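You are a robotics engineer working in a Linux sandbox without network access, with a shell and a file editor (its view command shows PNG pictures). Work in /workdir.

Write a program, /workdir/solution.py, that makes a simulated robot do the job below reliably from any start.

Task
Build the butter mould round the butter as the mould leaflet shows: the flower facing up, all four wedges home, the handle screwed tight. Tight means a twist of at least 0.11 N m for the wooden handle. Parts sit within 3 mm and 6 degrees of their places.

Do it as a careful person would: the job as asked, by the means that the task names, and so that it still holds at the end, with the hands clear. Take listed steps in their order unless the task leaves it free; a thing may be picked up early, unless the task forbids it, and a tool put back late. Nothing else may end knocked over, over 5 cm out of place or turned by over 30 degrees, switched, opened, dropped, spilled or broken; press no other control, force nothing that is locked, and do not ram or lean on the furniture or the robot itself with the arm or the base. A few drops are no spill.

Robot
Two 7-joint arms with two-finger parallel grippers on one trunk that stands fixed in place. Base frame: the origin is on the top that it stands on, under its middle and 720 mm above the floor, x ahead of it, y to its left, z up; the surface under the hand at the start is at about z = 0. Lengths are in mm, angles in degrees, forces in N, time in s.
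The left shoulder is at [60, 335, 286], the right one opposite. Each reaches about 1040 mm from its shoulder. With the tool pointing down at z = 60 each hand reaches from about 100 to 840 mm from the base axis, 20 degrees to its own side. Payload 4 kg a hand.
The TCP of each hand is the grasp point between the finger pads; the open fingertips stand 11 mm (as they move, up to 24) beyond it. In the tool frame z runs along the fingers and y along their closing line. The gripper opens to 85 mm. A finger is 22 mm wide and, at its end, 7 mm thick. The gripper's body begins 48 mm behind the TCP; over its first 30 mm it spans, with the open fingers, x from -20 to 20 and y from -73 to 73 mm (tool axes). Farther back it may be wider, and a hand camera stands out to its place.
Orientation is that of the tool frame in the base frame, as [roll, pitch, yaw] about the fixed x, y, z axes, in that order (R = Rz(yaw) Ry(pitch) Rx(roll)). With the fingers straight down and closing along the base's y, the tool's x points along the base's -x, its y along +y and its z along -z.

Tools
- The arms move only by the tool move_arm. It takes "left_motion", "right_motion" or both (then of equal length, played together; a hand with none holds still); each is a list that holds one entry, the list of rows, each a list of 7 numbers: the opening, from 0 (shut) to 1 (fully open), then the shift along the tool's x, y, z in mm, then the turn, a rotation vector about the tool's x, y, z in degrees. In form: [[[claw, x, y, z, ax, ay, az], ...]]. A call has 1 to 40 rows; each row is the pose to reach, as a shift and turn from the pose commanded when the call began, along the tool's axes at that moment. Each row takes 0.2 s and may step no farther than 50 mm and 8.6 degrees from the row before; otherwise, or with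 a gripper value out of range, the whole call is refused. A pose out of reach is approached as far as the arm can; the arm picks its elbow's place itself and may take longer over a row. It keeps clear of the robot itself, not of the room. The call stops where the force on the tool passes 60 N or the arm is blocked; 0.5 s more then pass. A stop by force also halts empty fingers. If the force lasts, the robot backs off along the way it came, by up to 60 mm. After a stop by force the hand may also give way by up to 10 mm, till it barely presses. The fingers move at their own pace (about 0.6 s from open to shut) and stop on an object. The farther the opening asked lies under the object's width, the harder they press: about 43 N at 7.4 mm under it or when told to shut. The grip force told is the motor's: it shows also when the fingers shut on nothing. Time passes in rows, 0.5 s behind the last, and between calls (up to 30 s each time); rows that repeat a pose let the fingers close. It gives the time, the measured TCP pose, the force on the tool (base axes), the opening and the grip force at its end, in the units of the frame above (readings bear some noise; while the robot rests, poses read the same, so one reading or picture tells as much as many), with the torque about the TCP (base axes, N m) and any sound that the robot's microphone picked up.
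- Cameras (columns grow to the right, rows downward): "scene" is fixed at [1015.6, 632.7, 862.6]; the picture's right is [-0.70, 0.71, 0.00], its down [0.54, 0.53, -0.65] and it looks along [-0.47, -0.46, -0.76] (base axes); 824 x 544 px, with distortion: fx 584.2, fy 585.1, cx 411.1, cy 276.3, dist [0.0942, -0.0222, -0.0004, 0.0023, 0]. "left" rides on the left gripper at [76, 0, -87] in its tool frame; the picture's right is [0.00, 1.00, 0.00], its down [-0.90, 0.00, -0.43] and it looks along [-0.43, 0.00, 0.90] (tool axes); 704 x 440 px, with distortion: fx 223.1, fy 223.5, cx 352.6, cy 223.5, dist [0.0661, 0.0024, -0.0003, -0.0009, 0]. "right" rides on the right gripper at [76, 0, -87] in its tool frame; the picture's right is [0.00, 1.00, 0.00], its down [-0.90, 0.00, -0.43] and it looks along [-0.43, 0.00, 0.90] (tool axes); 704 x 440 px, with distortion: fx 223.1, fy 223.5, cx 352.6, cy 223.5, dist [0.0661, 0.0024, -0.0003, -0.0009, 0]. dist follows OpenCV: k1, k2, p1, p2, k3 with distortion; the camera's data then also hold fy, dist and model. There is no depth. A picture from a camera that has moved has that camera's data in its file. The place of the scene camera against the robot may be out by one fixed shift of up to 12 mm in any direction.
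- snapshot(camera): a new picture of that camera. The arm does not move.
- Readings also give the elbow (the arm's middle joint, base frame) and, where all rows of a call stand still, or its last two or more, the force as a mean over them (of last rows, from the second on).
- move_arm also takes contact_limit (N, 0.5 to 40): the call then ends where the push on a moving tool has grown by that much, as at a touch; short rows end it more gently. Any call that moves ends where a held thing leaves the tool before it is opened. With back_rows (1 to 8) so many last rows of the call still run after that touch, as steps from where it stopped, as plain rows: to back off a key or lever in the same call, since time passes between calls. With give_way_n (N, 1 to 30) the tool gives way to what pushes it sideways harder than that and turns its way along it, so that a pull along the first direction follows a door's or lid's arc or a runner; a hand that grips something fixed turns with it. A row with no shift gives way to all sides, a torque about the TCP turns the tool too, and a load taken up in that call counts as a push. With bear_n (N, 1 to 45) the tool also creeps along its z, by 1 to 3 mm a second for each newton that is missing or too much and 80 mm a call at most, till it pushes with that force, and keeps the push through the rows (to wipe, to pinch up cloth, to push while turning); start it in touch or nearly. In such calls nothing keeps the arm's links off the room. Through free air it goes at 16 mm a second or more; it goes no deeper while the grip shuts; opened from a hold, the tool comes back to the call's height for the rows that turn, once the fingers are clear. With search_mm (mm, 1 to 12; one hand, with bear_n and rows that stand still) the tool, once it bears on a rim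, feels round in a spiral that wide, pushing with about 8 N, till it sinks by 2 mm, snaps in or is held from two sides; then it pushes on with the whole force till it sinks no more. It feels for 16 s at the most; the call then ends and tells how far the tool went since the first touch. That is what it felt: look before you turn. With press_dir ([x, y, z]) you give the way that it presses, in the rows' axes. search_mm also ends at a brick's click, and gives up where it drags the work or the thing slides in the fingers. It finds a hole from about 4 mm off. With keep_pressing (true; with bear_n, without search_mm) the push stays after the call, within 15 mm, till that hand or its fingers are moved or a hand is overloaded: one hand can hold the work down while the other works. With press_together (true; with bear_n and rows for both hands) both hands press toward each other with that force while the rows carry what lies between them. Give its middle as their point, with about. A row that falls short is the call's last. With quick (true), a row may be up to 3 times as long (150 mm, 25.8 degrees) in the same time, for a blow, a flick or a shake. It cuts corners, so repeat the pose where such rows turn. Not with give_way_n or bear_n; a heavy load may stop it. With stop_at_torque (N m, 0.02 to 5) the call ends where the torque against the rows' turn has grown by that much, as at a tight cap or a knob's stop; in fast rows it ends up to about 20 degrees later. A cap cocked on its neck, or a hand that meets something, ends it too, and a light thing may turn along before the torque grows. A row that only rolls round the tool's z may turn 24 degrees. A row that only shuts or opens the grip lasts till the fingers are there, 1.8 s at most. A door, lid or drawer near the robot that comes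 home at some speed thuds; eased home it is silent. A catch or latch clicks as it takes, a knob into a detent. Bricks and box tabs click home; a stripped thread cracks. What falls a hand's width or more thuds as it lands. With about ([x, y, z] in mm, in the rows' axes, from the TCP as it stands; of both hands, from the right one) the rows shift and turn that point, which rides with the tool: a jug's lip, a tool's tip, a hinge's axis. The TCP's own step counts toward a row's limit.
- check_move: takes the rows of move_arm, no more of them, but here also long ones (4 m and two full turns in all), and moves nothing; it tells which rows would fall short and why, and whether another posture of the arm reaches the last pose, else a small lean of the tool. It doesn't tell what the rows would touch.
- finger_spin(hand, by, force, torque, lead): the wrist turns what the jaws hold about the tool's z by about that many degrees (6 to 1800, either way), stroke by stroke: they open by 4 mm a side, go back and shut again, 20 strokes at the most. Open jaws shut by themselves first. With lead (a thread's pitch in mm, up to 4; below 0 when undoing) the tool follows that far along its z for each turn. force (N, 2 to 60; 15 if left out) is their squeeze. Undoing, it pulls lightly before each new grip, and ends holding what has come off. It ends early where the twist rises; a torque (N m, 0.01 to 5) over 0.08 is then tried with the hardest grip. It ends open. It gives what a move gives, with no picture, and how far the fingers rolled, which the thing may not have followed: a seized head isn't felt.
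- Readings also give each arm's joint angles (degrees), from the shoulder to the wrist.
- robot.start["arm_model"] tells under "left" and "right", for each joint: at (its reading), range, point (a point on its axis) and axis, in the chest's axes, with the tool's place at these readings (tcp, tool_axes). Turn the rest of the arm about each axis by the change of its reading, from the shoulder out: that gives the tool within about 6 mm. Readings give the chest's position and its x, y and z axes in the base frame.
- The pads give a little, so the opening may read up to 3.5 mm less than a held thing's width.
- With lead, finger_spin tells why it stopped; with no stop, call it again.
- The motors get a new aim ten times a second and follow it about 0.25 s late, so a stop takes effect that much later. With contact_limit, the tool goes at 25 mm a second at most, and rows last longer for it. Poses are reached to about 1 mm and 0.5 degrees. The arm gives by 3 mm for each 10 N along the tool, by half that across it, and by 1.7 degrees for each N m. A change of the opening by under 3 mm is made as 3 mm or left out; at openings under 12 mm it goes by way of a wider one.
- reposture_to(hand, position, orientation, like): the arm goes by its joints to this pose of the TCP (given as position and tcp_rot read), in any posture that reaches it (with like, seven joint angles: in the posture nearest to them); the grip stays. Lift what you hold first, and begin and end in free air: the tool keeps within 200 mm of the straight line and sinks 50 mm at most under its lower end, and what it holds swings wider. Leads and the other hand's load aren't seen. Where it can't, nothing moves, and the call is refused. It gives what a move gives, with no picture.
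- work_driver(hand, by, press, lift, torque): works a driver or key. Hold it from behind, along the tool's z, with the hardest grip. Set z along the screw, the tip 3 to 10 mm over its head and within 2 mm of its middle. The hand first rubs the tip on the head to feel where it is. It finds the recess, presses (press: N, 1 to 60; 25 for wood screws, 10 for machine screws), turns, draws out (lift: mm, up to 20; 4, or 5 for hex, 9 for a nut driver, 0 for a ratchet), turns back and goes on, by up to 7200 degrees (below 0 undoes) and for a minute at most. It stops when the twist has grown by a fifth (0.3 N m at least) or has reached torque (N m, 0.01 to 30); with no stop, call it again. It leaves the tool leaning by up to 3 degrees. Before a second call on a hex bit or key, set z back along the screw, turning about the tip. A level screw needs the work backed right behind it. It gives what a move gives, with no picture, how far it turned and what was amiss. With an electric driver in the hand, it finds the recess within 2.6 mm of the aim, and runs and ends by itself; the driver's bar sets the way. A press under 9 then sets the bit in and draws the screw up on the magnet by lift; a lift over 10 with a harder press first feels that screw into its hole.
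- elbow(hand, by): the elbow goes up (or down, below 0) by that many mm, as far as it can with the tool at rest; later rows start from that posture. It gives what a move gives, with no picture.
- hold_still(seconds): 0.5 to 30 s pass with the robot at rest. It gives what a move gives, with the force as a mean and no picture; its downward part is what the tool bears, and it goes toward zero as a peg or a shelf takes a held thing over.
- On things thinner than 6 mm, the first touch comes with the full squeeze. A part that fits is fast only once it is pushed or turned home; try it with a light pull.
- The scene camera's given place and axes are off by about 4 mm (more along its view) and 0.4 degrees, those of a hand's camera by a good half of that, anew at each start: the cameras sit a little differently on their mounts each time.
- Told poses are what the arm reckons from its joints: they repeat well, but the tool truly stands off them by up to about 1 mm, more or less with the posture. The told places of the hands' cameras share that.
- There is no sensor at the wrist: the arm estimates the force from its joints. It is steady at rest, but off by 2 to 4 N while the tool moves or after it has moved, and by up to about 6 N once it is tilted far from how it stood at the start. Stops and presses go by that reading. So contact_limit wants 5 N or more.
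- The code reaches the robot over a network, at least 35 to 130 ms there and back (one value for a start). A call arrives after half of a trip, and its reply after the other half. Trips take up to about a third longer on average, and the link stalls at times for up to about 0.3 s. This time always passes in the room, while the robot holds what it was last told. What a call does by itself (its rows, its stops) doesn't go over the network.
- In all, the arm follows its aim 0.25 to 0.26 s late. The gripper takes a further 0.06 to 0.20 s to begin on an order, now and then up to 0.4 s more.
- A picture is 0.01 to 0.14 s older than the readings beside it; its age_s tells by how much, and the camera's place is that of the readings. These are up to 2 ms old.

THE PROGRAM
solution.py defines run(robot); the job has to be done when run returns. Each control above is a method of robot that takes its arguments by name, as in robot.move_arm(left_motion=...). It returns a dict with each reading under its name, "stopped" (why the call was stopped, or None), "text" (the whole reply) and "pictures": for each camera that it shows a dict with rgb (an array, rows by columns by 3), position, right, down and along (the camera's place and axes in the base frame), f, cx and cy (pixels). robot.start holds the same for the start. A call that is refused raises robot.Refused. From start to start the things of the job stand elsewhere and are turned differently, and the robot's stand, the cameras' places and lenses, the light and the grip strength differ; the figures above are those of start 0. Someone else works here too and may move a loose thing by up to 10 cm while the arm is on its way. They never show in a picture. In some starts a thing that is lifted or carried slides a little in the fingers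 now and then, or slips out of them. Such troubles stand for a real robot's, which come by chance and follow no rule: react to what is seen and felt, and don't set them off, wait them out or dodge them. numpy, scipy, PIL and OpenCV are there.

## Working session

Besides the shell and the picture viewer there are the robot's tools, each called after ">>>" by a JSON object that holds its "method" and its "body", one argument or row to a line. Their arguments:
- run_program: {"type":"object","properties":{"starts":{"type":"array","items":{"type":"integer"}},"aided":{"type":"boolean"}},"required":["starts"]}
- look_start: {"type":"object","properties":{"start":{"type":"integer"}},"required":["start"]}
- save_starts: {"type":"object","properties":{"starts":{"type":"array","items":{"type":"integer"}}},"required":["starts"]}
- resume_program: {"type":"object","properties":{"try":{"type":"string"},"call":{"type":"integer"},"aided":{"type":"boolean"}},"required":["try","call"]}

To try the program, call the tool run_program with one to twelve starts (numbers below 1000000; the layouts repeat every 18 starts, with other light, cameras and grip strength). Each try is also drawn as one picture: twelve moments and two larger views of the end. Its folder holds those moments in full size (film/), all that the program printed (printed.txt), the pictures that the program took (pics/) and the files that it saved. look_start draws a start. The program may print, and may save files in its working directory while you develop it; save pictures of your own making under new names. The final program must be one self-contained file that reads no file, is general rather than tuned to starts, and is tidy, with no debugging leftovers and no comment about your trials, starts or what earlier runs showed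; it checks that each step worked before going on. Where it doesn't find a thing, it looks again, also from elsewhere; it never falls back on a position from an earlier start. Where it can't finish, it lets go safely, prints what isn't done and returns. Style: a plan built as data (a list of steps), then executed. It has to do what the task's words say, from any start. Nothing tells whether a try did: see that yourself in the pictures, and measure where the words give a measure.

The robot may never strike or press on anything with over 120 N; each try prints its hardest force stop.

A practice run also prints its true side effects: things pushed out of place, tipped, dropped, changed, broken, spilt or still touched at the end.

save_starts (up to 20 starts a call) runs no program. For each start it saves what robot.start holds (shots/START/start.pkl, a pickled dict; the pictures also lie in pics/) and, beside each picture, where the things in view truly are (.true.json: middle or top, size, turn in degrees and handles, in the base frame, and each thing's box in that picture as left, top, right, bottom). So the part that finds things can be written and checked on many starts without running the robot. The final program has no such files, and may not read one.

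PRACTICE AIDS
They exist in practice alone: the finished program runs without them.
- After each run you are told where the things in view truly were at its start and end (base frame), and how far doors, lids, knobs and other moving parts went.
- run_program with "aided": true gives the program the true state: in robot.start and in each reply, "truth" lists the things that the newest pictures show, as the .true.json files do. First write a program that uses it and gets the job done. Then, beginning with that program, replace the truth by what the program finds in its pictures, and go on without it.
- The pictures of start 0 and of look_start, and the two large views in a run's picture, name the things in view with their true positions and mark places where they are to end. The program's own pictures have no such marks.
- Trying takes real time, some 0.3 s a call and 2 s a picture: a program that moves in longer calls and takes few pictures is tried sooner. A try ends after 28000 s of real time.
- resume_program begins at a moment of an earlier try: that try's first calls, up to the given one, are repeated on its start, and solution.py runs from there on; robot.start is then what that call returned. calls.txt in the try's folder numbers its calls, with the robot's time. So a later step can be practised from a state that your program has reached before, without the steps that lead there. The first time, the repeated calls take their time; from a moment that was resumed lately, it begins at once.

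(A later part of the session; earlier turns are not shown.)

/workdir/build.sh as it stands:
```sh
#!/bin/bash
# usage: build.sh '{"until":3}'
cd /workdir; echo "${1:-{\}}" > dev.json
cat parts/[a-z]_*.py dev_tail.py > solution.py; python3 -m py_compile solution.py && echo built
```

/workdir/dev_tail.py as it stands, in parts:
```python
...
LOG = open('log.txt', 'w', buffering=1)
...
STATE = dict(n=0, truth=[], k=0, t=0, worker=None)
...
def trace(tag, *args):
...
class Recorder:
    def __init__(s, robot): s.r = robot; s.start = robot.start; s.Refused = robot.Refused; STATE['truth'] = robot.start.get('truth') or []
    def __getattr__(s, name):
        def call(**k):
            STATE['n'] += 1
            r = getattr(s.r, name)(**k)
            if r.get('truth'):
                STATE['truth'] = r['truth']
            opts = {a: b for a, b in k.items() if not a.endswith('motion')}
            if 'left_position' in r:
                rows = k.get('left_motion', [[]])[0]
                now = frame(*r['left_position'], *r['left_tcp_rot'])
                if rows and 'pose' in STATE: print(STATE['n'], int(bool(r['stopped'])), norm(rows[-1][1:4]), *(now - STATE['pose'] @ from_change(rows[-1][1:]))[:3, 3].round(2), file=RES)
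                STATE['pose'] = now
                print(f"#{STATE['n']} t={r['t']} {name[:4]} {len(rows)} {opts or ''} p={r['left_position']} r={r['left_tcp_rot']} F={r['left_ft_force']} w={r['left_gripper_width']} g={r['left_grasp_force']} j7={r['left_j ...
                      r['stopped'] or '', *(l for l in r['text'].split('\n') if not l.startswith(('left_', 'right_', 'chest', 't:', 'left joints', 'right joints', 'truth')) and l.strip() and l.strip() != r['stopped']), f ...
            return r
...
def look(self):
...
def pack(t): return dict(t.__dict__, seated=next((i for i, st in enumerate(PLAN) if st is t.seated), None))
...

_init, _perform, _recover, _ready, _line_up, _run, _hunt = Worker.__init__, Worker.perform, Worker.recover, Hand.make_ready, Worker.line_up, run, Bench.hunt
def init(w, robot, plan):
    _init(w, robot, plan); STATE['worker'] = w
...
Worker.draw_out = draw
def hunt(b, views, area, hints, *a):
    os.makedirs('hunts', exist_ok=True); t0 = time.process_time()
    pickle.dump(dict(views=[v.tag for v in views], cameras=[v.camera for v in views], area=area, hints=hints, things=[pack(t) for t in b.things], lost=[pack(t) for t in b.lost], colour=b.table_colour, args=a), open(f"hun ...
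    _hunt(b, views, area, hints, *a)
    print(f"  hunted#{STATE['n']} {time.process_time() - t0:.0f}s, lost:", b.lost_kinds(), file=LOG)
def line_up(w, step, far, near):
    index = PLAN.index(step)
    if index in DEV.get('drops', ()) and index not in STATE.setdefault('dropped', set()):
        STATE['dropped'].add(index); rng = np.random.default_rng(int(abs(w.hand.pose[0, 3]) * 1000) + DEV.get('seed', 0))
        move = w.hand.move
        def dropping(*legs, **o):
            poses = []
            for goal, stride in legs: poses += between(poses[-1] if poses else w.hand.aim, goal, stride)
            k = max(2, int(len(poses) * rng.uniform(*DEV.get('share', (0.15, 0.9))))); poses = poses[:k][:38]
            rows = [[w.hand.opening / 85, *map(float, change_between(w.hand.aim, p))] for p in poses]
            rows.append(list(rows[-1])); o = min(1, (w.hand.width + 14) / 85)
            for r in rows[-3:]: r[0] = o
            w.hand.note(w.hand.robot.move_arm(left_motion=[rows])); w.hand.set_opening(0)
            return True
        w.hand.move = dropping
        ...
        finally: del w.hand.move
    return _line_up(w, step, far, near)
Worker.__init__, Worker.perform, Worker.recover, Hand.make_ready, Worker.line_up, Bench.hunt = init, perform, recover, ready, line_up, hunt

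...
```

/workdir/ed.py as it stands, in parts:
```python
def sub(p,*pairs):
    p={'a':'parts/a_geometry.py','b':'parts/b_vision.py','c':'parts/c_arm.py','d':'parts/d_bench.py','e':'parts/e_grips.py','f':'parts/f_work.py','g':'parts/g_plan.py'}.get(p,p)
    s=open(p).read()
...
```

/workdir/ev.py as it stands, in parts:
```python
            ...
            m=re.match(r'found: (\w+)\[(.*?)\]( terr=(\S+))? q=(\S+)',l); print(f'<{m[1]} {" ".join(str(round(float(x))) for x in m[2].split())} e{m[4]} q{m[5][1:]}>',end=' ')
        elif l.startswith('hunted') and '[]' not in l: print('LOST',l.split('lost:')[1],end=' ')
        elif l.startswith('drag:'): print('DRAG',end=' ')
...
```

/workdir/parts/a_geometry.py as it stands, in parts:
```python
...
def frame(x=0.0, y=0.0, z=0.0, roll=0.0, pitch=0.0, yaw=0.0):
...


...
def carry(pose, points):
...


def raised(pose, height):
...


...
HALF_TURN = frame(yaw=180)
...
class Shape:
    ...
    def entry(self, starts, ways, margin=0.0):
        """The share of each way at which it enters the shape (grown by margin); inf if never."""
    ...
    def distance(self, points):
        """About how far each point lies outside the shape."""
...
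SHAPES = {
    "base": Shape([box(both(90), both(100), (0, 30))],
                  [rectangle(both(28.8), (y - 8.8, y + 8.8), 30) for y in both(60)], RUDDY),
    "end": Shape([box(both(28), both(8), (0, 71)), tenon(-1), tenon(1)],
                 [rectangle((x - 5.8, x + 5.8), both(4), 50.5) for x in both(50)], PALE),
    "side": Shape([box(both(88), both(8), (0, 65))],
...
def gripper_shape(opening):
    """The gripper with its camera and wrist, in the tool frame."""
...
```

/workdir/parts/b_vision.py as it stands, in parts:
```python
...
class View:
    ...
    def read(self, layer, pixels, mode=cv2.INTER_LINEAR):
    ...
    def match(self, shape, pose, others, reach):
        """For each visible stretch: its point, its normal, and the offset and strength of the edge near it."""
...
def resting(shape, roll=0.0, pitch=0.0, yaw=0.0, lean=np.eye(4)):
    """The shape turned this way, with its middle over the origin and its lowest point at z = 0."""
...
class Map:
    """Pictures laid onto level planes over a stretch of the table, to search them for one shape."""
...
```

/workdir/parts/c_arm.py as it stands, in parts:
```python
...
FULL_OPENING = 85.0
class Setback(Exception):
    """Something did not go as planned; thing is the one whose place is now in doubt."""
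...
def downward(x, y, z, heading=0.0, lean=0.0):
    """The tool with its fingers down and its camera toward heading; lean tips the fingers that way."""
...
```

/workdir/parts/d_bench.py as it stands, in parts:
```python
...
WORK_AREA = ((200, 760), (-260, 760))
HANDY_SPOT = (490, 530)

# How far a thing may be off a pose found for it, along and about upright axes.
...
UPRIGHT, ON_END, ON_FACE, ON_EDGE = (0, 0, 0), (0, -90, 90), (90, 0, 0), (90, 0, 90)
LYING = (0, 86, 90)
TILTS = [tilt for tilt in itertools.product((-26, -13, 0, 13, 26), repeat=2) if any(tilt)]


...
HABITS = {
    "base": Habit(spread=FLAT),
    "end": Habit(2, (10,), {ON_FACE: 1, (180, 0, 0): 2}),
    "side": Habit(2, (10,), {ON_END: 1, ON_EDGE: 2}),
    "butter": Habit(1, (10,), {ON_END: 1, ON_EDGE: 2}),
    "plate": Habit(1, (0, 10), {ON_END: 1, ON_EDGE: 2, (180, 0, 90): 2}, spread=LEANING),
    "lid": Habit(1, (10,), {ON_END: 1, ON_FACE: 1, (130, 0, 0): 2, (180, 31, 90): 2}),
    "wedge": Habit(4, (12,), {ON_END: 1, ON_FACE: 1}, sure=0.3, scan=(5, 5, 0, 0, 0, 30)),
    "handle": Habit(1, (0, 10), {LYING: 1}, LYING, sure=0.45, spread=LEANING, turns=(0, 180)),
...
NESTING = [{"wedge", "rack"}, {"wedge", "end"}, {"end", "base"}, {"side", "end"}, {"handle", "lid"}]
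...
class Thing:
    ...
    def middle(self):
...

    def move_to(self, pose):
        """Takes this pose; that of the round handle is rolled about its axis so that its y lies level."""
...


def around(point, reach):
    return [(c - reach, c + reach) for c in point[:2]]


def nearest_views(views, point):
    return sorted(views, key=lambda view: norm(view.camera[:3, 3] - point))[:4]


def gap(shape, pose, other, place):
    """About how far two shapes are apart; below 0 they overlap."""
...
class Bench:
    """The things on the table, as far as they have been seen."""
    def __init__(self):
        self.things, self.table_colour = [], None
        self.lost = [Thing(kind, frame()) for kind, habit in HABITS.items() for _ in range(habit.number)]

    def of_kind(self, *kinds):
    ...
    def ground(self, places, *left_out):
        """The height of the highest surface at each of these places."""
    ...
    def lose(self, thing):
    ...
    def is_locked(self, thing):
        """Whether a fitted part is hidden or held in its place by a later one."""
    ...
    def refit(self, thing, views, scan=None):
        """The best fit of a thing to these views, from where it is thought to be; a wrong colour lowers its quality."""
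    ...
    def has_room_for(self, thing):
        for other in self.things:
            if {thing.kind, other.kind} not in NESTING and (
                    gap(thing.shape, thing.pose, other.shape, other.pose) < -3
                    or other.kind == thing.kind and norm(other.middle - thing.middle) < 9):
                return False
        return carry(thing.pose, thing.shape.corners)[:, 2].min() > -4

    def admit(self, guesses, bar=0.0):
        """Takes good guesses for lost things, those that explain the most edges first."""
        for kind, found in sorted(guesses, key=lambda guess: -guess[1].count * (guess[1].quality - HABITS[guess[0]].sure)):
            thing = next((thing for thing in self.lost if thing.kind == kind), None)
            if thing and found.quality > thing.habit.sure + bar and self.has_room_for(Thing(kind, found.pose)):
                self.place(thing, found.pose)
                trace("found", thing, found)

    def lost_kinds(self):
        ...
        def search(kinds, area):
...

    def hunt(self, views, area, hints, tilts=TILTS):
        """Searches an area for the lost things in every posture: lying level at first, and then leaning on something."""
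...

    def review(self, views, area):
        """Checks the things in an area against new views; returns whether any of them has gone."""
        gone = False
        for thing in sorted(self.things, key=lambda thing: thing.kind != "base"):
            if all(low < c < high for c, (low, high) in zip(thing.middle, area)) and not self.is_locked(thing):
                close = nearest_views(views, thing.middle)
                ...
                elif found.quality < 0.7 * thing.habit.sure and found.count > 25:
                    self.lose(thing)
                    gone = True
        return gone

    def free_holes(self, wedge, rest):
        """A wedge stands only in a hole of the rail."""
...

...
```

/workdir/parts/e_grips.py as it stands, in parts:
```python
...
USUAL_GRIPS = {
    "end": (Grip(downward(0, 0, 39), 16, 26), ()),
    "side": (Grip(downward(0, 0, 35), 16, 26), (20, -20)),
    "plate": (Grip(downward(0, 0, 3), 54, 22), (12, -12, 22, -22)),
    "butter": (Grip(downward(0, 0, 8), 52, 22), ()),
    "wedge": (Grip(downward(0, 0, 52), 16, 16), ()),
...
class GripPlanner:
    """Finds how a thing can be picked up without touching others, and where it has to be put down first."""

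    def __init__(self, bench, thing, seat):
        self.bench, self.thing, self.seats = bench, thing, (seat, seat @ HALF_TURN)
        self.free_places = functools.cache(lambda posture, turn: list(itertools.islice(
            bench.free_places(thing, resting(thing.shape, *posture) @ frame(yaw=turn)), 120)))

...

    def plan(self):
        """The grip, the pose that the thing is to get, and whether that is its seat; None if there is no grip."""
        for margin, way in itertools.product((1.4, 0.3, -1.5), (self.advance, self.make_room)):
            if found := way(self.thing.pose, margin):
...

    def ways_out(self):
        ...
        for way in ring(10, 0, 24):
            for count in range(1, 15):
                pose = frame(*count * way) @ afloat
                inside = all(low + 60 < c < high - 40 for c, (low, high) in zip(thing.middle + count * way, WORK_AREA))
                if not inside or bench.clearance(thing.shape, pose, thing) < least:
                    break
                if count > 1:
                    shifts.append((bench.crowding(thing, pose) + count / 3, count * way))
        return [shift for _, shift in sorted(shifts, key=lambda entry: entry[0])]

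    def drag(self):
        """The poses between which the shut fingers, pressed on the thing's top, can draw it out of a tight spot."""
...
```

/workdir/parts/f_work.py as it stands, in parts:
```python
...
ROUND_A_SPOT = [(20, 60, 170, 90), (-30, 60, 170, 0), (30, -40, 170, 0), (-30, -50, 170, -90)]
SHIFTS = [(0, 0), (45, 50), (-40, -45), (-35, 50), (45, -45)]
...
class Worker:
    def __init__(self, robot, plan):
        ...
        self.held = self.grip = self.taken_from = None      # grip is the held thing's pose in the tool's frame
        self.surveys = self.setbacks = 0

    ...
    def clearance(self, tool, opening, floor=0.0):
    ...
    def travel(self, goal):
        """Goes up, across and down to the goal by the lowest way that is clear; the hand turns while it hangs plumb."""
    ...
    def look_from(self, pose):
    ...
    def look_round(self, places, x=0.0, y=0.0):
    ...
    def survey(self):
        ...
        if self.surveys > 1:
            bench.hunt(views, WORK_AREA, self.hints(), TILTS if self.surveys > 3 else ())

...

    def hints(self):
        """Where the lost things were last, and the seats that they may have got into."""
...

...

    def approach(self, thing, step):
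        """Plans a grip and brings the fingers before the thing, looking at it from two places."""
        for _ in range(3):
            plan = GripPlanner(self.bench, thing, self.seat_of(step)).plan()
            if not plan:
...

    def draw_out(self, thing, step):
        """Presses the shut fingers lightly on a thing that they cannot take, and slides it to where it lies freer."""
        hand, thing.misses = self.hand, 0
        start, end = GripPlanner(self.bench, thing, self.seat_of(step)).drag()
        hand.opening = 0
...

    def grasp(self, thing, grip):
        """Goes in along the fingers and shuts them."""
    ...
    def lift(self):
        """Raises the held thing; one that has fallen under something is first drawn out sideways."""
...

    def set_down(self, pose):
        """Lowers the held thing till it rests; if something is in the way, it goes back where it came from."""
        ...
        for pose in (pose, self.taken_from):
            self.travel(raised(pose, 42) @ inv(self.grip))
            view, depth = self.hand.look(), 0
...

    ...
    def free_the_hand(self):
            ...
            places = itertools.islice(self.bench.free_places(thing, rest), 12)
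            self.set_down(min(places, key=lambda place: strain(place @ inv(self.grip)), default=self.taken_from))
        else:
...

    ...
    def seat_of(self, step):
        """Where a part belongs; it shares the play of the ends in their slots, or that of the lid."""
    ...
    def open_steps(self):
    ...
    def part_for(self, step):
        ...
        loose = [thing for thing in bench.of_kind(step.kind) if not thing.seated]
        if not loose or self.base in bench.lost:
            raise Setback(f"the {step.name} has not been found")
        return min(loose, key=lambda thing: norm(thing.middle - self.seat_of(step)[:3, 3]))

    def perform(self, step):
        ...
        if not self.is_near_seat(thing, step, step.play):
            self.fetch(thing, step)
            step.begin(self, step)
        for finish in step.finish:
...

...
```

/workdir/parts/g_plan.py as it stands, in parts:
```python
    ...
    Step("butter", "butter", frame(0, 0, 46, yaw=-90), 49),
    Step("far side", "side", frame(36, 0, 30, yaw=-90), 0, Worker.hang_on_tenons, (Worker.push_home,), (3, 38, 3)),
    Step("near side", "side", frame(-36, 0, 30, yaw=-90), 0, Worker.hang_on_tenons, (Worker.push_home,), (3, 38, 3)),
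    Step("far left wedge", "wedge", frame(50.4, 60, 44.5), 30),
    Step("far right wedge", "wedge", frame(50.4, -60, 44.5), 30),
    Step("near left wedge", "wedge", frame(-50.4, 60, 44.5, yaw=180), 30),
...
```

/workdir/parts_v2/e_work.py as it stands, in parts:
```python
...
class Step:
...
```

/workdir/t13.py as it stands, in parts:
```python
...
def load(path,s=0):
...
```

```bash
cd /workdir && python3 - <<'E'
import glob,pickle,numpy as np
last=None
for f in sorted(glob.glob('runs/033_start17/views/*.pkl')):
    t=[x for x in pickle.load(open(f,'rb'))['truth'] if x['name']=='butter board']
    if t:
        c=np.round(t[0]['centre'])
        if last is None or abs(c-last).max()>3: print(f[-7:-4],c)
        last=c
E
sed -n '/^#140 /,/^#153 /p' runs/033_start17/log.txt | grep -v "review" | sed -E 's/ j7=.*\]//; s/t=[0-9.]+ //; s/\.[0-9]+//g; s/ +/ /g' | cut -c1-190 | head -12; sed -n '/^#181 /,/^#190 /p;/^#260 /,/^#268 /p' runs/033_start17/log.txt | grep -v "review" | sed -E 's/ j7=.*\]//; s/t=[0-9.]+ //; s/\.[0-9]+//g; s/ +/ /g' | cut -c1-190
```

```text
003 [513. 448.  21.]
184 [507. 638.  21.]
#140 move 1 p=[500 330 65] r=[-179 38 88] F=[1 0 1] w=76 g=0 
 SETBACK the fingers did not get to the end (resume at call 140) cpu 215
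#141 move 2 p=[500 330 65] r=[-179 38 88] F=[1 0 1] w=76 g=0 
#142 move 1 p=[500 330 64] r=[-179 38 88] F=[0 -0 0] w=84 g=0 
#143 move 5 p=[501 355 96] r=[180 38 88] F=[0 -0 0] w=84 g=0 
#144 move 8 p=[536 332 170] r=[179 0 89] F=[0 0 1] w=84 g=0 
#145 look
#146 move 15 p=[486 333 170] r=[-179 0 0] F=[-1 -1 1] w=84 g=0 
#147 look
#148 move 6 p=[546 232 169] r=[179 0 0] F=[1 -1 1] w=84 g=0 
#149 look
#150 move 15 p=[486 222 170] r=[-179 -0 -89] F=[1 -0 0] w=84 g=0 
#181 move 1 p=[500 259 121] r=[-179 0 -0] F=[2 0 -0] w=16 g=40 
 SETBACK the left end does not sit in the fingers as it should (resume at call 181) cpu 311
#182 move 2 p=[500 259 121] r=[-179 0 -0] F=[2 -0 -0] w=16 g=40 
#183 move 25 p=[521 671 108] r=[-179 0 35] F=[1 -1 4] w=16 g=40 
#184 look
 held: end[520 671 45 0 0 35 ] terr=292 q=0 l=26 n=74 [520 671 45 0 0 36] 0 [-4 -0 -7 -0 10 1] fit#21
#185 move 18 {'contact_limit': 6} p=[521 670 107] r=[-180 0 35] F=[-0 -1 2] w=16 g=40 stopped in row 3 (left hand): the force on the tool changed by as much as was asked; the commanded pose 
#186 move 40 p=[552 -53 178] r=[179 0 82] F=[-0 -1 0] w=16 g=40 
#187 move 6 p=[552 -52 110] r=[-179 -0 82] F=[-0 -1 0] w=16 g=40 
#188 look
 held: end[552 -51 47 0 -0 82 ] terr=200 q=0 l=27 n=74 [552 -51 47 0 -0 83] 0 [-1 -0 -6 0 13 0] fit#22
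#189 move 18 {'contact_limit': 6} p=[552 -52 70] r=[180 0 82] F=[1 -1 1] w=16 g=40 stopped in row 17 (left hand): the force on the tool changed by as much as was asked; the commanded pose no
#190 move 1 p=[552 -52 70] r=[180 0 82] F=[0 -1 1] w=30 g=0 
#260 move 1 p=[499 259 121] r=[-179 0 0] F=[-0 -0 1] w=16 g=41 
 SETBACK the left end does not sit in the fingers as it should (resume at call 260) cpu 558
#261 move 2 p=[499 259 121] r=[-179 0 0] F=[-0 0 1] w=16 g=41 
#262 move 25 p=[519 670 107] r=[179 0 36] F=[0 -0 5] w=16 g=40 
#263 look
 held: end[519 670 43 -0 -0 36. ] terr=291 q=0 l=40 n=73 [519 669 42 -0 0 35 ] 0 [-2 0 2 0 -2 0] fit#25
#264 move 18 {'contact_limit': 6} p=[519 670 107] r=[179 0 36] F=[0 -0 3] w=16 g=40 stopped in row 3 (left hand): the force on the tool changed by as much as was asked; the commanded pose no
#265 move 40 p=[547 -56 178] r=[180 0 81] F=[0 0 1] w=16 g=41 
#266 move 7 p=[548 -88 113] r=[180 0 83] F=[-0 -0 0] w=16 g=40 
#267 look
 held: end[548 -88 49 -0. 0 83 ] terr=234 q=0 l=32 n=73 [548 -88 49 -0 0 82 ] 0 [-2 -0 -0 -0 -4 0] fit#26
#268 move 18 {'contact_limit': 6} p=[549 -87 71] r=[179 -3 84] F=[-0 1 4] w=16 g=40 
```

```bash
cd /workdir && cp -r parts parts_bak6 && python3 - <<'E'
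from ed import sub
import re
s=open('parts/d_bench.py').read()
a=s.index('    def hunt(self'); b=s.index('    def review(self')
s=s[:a]+'''    def suspects(self, views, area, hints, depth):
        """Things as they may lie in an area: level on what is known, then leaning or piled up, then leaning steeply."""
        grid = np.array(list(itertools.product(*(np.arange(low, high, 5.0) for low, high in area))))
        heights, cells = np.unique((self.ground(grid, *self.of_kind("leaflet")) / 5).round() * 5, return_counts=True)
        levels = {0, 10, *heights[(cells > 40) & (heights < 100)]}
        stages = [[*itertools.product(levels, leans(0))],
                  [*itertools.product(levels, leans(13, 26)), *itertools.product(range(18, 100, 8), leans(0))],
                  [*itertools.product(levels, leans(39))]]
        charts, named = {kind: Map(SHAPES[kind], views, area, self.table_colour) for kind in hints}, []
        for stage, kind in itertools.product(stages[:depth], hints):
            shape, habit = SHAPES[kind], HABITS[kind]
            if not habit.fallen:
                rests = [frame(yaw=turn) @ resting(shape) for turn in habit.turns]
                self.admit(self.guesses(charts[kind], kind, rests) if stage is stages[0] else [])
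                continue
            rests = [frame(z=level, yaw=turn) @ resting(shape, *posture, lean) for level, lean in stage
                     for posture in habit.postures for turn in ((0, 180) if posture[1] or posture[0] % 180 else (0,))]
            guesses = self.guesses(charts[kind], kind, rests, hints[kind], ((0, 0, 7, 7, 7, 0), (3, 3, 0, 0, 0, 3)))
            ranked = sorted(((found.quality - 0.12 * self.is_afloat(shape, found.pose), Thing(kind, found.pose))
                             for _, found in guesses), key=lambda entry: -entry[0])
            fresh = (thing for merit, thing in ranked if merit > (0.5 if stage is stages[0] else 0.38)
                     and self.has_room_for(thing) and not any(thing.coincides_with(other) for other in named))
            for thing in itertools.islice(fresh, 2):
                named.append(thing)
                yield thing

'''+s[b:]
open('parts/d_bench.py','w').write(s)
sub('d',
('''TILTS = [tilt for tilt in itertools.product((-26, -13, 0, 13, 26), repeat=2) if any(tilt)]
''',''),
('''{ON_END: 1, ON_FACE: 1}, sure=0.3''','''{ON_END: 1, ON_FACE: 1, (180, 0, 0): 2}, sure=0.3'''),
('''    def move_to(self, pose):''','''    def coincides_with(self, other):
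        corners = carry(inv(other.pose) @ self.pose, self.shape.corners)
        return self.kind == other.kind and abs(other.shape.distance(corners)).max() < 4

    def move_to(self, pose):'''),
('''def around(point, reach):''','''def leans(*angles):
    """All tilts, in steps of 13 degrees about two level axes, of which the larger is one of these angles."""
    return [frame(roll=roll, pitch=pitch) for roll, pitch in itertools.product(range(-39, 40, 13), repeat=2)
            if max(abs(roll), abs(pitch)) in angles]


def around(point, reach):'''),
('''            if {thing.kind, other.kind} not in NESTING and (
                    gap(thing.shape, thing.pose, other.shape, other.pose) < -3
                    or other.kind == thing.kind and norm(other.middle - thing.middle) < 9):
                return False
        return carry(thing.pose, thing.shape.corners)[:, 2].min() > -4

    def admit(self, guesses, bar=0.0):
        """Takes good guesses for lost things, those that explain the most edges first."""
''','''            nested = ({thing.kind, other.kind} in NESTING and min(thing.pose[2, 2], other.pose[2, 2]) > 0.8
                      and (other.seated or not (thing.habit.fallen and other.habit.fallen)))
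            if not nested and (gap(thing.shape, thing.pose, other.shape, other.pose) < -3
                               or other.kind == thing.kind and norm(other.middle - thing.middle) < 9):
                return False
        return carry(thing.pose, thing.shape.corners)[:, 2].min() > -4

    def is_afloat(self, shape, pose):
        return min(self.clearance(shape, pose), carry(pose, shape.corners)[:, 2].min()) > 4

    def admit(self, guesses):
        """Takes good guesses for lost things, those that explain the most edges first."""
'''),
('''            thing = next((thing for thing in self.lost if thing.kind == kind), None)
            if thing and found.quality > thing.habit.sure + bar and self.has_room_for(Thing(kind, found.pose)):
''','''            thing = next((thing for thing in self.lost if thing.kind == kind), None)
            if thing and found.quality > thing.habit.sure and self.has_room_for(Thing(kind, found.pose)):
'''),
('''        self.lost = [Thing(kind, frame()) for kind''','''        self.lost = [Thing(kind, frame(*HANDY_SPOT)) for kind'''),
('''        """Checks the things in an area against new views; returns whether any of them has gone."""
        gone = False
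''','''        """Checks the things in an area against new views."""
'''),
('''            if all(low < c < high for c, (low, high) in zip(thing.middle, area)) and not self.is_locked(thing):''',
 '''            if is_within(thing.middle, area) and not self.is_locked(thing):'''),
('''                    self.lose(thing)
                    gone = True
        return gone
''','''                    self.lose(thing)
'''),
('''def nearest_views(''','''def is_within(point, area):
    return all(low < c < high for c, (low, high) in zip(point, area))


def nearest_views('''),
('''HANDY_SPOT = (490, 530)
''','''HANDY_AREA = ((340, 720), (-180, 700))
HANDY_SPOT = (490, 530)
'''),
('''    def free_holes(''','''    def in_the_way(self, thing, solids):
        """The highest loose part that lies on a thing or reaches into these solids; the butter may be taken out again."""
        parts = [other for other in self.things if other is not thing and other.habit.fallen
                 and (not other.seated or other.kind == "butter" and thing.kind == "end")]
        lying = [other for other in parts if other.middle[2] > thing.middle[2] + 4
                 and gap(thing.shape, thing.pose, other.shape, other.pose) < 1.5
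                 or any(gap(*solid, other.shape, other.pose) < 0 for solid in solids)]
        return max(lying, key=lambda other: other.middle[2], default=None)

    def free_holes('''))
sub('e',
('''    def plan(self):
''','''    def plan(self, aside):
'''),
('''itertools.product((1.4, 0.3, -1.5), (self.advance, self.make_room)):''','''itertools.product((1.4, 0.3, -1.5), (self.advance, self.make_room)[aside:]):'''),
('''            for count in range(1, 15):
                pose = frame(*count * way) @ afloat
                inside = all(low + 60 < c < high - 40 for c, (low, high) in zip(thing.middle + count * way, WORK_AREA))
                if not inside or bench.clearance(thing.shape, pose, thing) < least:
                    break
                if count > 1:
''','''            for count in range(1, 21):
                pose = frame(*count * way) @ afloat
                if bench.clearance(thing.shape, pose, thing) < least:
                    break
                if count > 1 and is_within(thing.middle + count * way, HANDY_AREA):
'''),
('''    def __init__(self, bench, thing, seat):
        self.bench, self.thing, self.seats = bench, thing, (seat, seat @ HALF_TURN)
''','''    def __init__(self, bench, thing, seat=np.eye(4)):
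        self.bench, self.thing, self.seats = bench, thing, (seat, seat @ HALF_TURN)
'''))
s=open('parts/f_work.py').read()
a=s.index('    def hints(self'); b=s.index('    def approach(self')
s=s[:a]+'''    def search(self, views, area, depth=3):
        """Searches pictures for the things that were lost in an area; a find is believed only after a closer look."""
        bench = self.bench
        while lost := [thing for thing in bench.lost if is_within(thing.middle, area)]:
            hints = {thing.kind: [self.seat_of(step) for step in self.open_steps() if step.kind == thing.kind] for thing in lost}
            for thing in lost:
                hints[thing.kind].append(thing.pose)
            if not any(self.believe(suspect, views) for suspect in bench.suspects(views, area, hints, depth)):
                self.fruitless += 1
                return

    def believe(self, suspect, views):
        """Looks closely at a suspect, adds those views to the others, and takes it for a lost thing if they bear it out."""
        bench, height = self.bench, carry(suspect.pose, suspect.shape.corners)[:, 2].max() + 55
        place = np.clip(suspect.middle[:2], *np.transpose(HANDY_AREA))
        close = [self.look_from(downward(*place, height, heading) @ frame(-25, heading / 5)) for heading in (-90, 0, 90)]
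        views += close
        found = bench.refit(suspect, close, (2, 2, 2, 0, 0, 0))
        trace("suspect", suspect, found, close)
        count = len(bench.lost)
        if found.quality > max(0.44, 0.55 - 0.02 * self.fruitless):
            bench.admit([(suspect.kind, found)])
        return len(bench.lost) < count

    def look_again(self, spot, doubtful=None):
        """Looks round a spot, checks what stands there and searches it for what has gone."""
        bench, area = self.bench, around(spot, 140)
        self.hand.opening = FULL_OPENING
        place = np.clip(spot[:2], *np.transpose(HANDY_AREA)) + 0.4 * np.array(SHIFTS[self.setbacks % len(SHIFTS)])
        views = self.look_round(ROUND_A_SPOT, *place)
        bench.lose(doubtful)
        self.search(views, area, 1)
        bench.review(views, area)
        self.search(views, area)

    # ---- picking up and putting down

    def fetch(self, thing, step, aside=False):
        """Picks a part up to fit it, or only sets it aside; one that lies fallen is first set upright in the open."""
        for _ in range(8):
            plan = thing.misses < 2 and self.approach(thing, step, aside)
            if not plan:
                self.draw_out(thing)
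                continue
            (grip, place, is_seat), self.taken_from = plan, thing.pose
            thing.misses, thing.seated = thing.misses + 1, None
            self.grasp(thing, grip)
            thing.misses = 0
            self.lift()
            if is_seat:
                self.grip = self.grip @ inv(place) @ self.seat_of(step)
                return
            self.set_down(place)
            if aside:
                return
        raise Setback(f"the {thing.kind} could not be set upright", thing)

    def clear_the_way(self, thing, step):
        """Sets aside what has fallen onto a part or onto its seat."""
        seat, grip = self.seat_of(step), USUAL_GRIPS[thing.kind][0]
        solids = [(thing.shape, raised(seat, height)) for height in (2, 30)] + [(gripper_shape(round(grip.width)), seat @ grip.tool)]
        for _ in range(4):
            if other := self.bench.in_the_way(thing, solids):
                self.fetch(other, step, aside=True)

'''+s[b:]
open('parts/f_work.py','w').write(s)
sub('f',
('''    def approach(self, thing, step):''','''    def approach(self, thing, step, aside):'''),
('''self.seat_of(step)).plan()''','''self.seat_of(step)).plan(aside)'''),
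('''    def draw_out(self, thing, step):''','''    def draw_out(self, thing):'''),
('''GripPlanner(self.bench, thing, self.seat_of(step)).drag()''','''GripPlanner(self.bench, thing).drag()'''),
('''            bench.hunt(views, WORK_AREA, self.hints(), TILTS if self.surveys > 3 else ())''','''            self.search(views, WORK_AREA, 1 + (self.surveys > 4))'''),
('''        self.surveys = self.setbacks = 0''','''        self.surveys = self.setbacks = self.fruitless = 0'''),
('''                self.fruitless += 1
                return
''','''                self.fruitless += depth > 1
                return
            self.fruitless = 0
'''),
('''        if not loose or self.base in bench.lost:
            raise Setback(f"the {step.name} has not been found")
''','''        for thing in bench.lost:
            if thing is self.base or thing.kind == step.kind and not loose:
                raise Setback(f"the {thing.kind} has not been found", thing)
'''),
('''            self.fetch(thing, step)
            step.begin''','''            self.clear_the_way(thing, step)
            self.fetch(thing, step)
            step.begin'''),
('''    def set_down(self, pose):''','''    def set_down(self, pose, hover=42):'''),
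('''self.travel(raised(pose, 42) @ inv(self.grip))''','''self.travel(raised(pose, hover) @ inv(self.grip))'''),
('''default=self.taken_from))''','''default=self.taken_from), 100)'''))
sub('g',
('''    Step("far side", "side", frame(36, 0, 30, yaw=-90), 0, Worker.hang_on_tenons, (Worker.push_home,), (3, 38, 3)),
    Step("near side", "side", frame(-36, 0, 30, yaw=-90), 0, Worker.hang_on_tenons, (Worker.push_home,), (3, 38, 3)),
''','''    Step("near side", "side", frame(-36, 0, 30, yaw=-90), 0, Worker.hang_on_tenons, (Worker.push_home,), (3, 38, 3)),
    Step("far side", "side", frame(36, 0, 30, yaw=-90), 0, Worker.hang_on_tenons, (Worker.push_home,), (3, 38, 3)),
'''))
s=open('dev_tail.py').read()
s=s.replace('run, Bench.hunt\n','run, Worker.search\n').replace('Worker.line_up, Bench.hunt = init','Worker.line_up, Worker.search = init')
a=s.index('def hunt(b, views'); b=s.index('def line_up(w')
s=s[:a]+'''def hunt(w, views, area, *a):
    b = w.bench; t0 = time.process_time(); n = STATE['n']
    if not any(is_within(t.middle, area) for t in b.lost): return
    os.makedirs('hunts', exist_ok=True)
    pickle.dump(dict(views=[v.tag for v in views], cameras=[v.camera for v in views], area=area, things=[pack(t) for t in b.things], lost=[pack(t) for t in b.lost], colour=b.table_colour, args=a), open(f"hunts/{n}_{len(a)}.pkl", 'wb'))
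    _hunt(w, views, area, *a)
    print(f"  hunted#{n} {time.process_time() - t0:.0f}s, lost:", b.lost_kinds(), file=LOG)
'''+s[b:]
s=s.replace('''                STATE['truth'] = r['truth']
''','''                STATE['recent'] = STATE.get('recent', [])[-3:] + [r['truth']]; STATE['truth'] = sum(STATE['recent'], [])
''')
open('dev_tail.py','w').write(s)
s=open('ev.py').read()
s=s.replace("        elif l.startswith('hunted')","""        elif l.startswith('suspect:'):
            m=re.match(r'suspect: (\\w+)\\[(.*?)\\]( terr=(\\S+))? q=(\\S+)',l)
            if float(m[5])<.56: print(f'?{m[1]} e{m[4]} q{m[5][1:]}',end=' ')
        elif l.startswith('hunted')""")
open('ev.py','w').write(s)
E
grep -n "'truth'" dev_tail.py | cut -c1-170; ./build.sh '{"patience":8,"draws":5,"until":4,"resume":"/workdir/runs/033_start17/state119.pkl"}'
```

```text
14:    if isinstance(a, Thing): return f"{a.kind}{desc(a.pose)}" + (f" terr={terr(a.kind, a.pose, STATE['truth']):.1f}" if STATE['truth'] else '')
33:    def __init__(s, robot): s.r = robot; s.start = robot.start; s.Refused = robot.Refused; STATE['truth'] = robot.start.get('truth') or []
38:            if r.get('truth'):
39:                STATE['recent'] = STATE.get('recent', [])[-3:] + [r['truth']]; STATE['truth'] = sum(STATE['recent'], [])
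47:                      r['stopped'] or '', *(l for l in r['text'].split('\n') if not l.startswith(('left_', 'right_', 'chest', 't:', 'left joints', 'right joints', 'tru
55:    pickle.dump(dict(pic=pic, tool=v.tool, camera=v.camera, width=self.width, truth=STATE['truth']), open(f"views/{v.tag:03d}.pkl", 'wb'))
built
```

```bash
cd /workdir; ls; cat build.sh; cat dev.json; wc -l parts/*.py solution.py
```

```text
__pycache__
an_b.py
build.sh
col.py
crop.py
dev.json
dev_tail.py
devlib.py
ed.py
ev.py
exp_butter.py
fin.py
he.pkl
lg.py
m1.py
m2.py
m3.py
m4.py
m5.py
m6.py
m7.py
meas.py
mont.py
parts
parts_bak6
parts_v2
pics
runs
sf.py
shots
sim_offline.py
solution.py
start0
t1.py
t10.py
t11.py
t12.py
t13.py
t14.py
t2.py
t20.py
t21.py
t3.py
t4.py
t5.py
t6.py
t7.py
t8.py
t9.py
v
vis.py
vistools.py
x1.py
x2.py
x3.py
#!/bin/bash
# usage: build.sh '{"until":3}'
cd /workdir; echo "${1:-{\}}" > dev.json
cat parts/[a-z]_*.py dev_tail.py > solution.py; python3 -m py_compile solution.py && echo built
{"patience":8,"draws":5,"until":4,"resume":"/workdir/runs/033_start17/state119.pkl"}
   232 parts/a_geometry.py
   297 parts/b_vision.py
   150 parts/c_arm.py
   324 parts/d_bench.py
   178 parts/e_grips.py
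   508 parts/f_work.py
    49 parts/g_plan.py
  1875 solution.py
  3613 total
```

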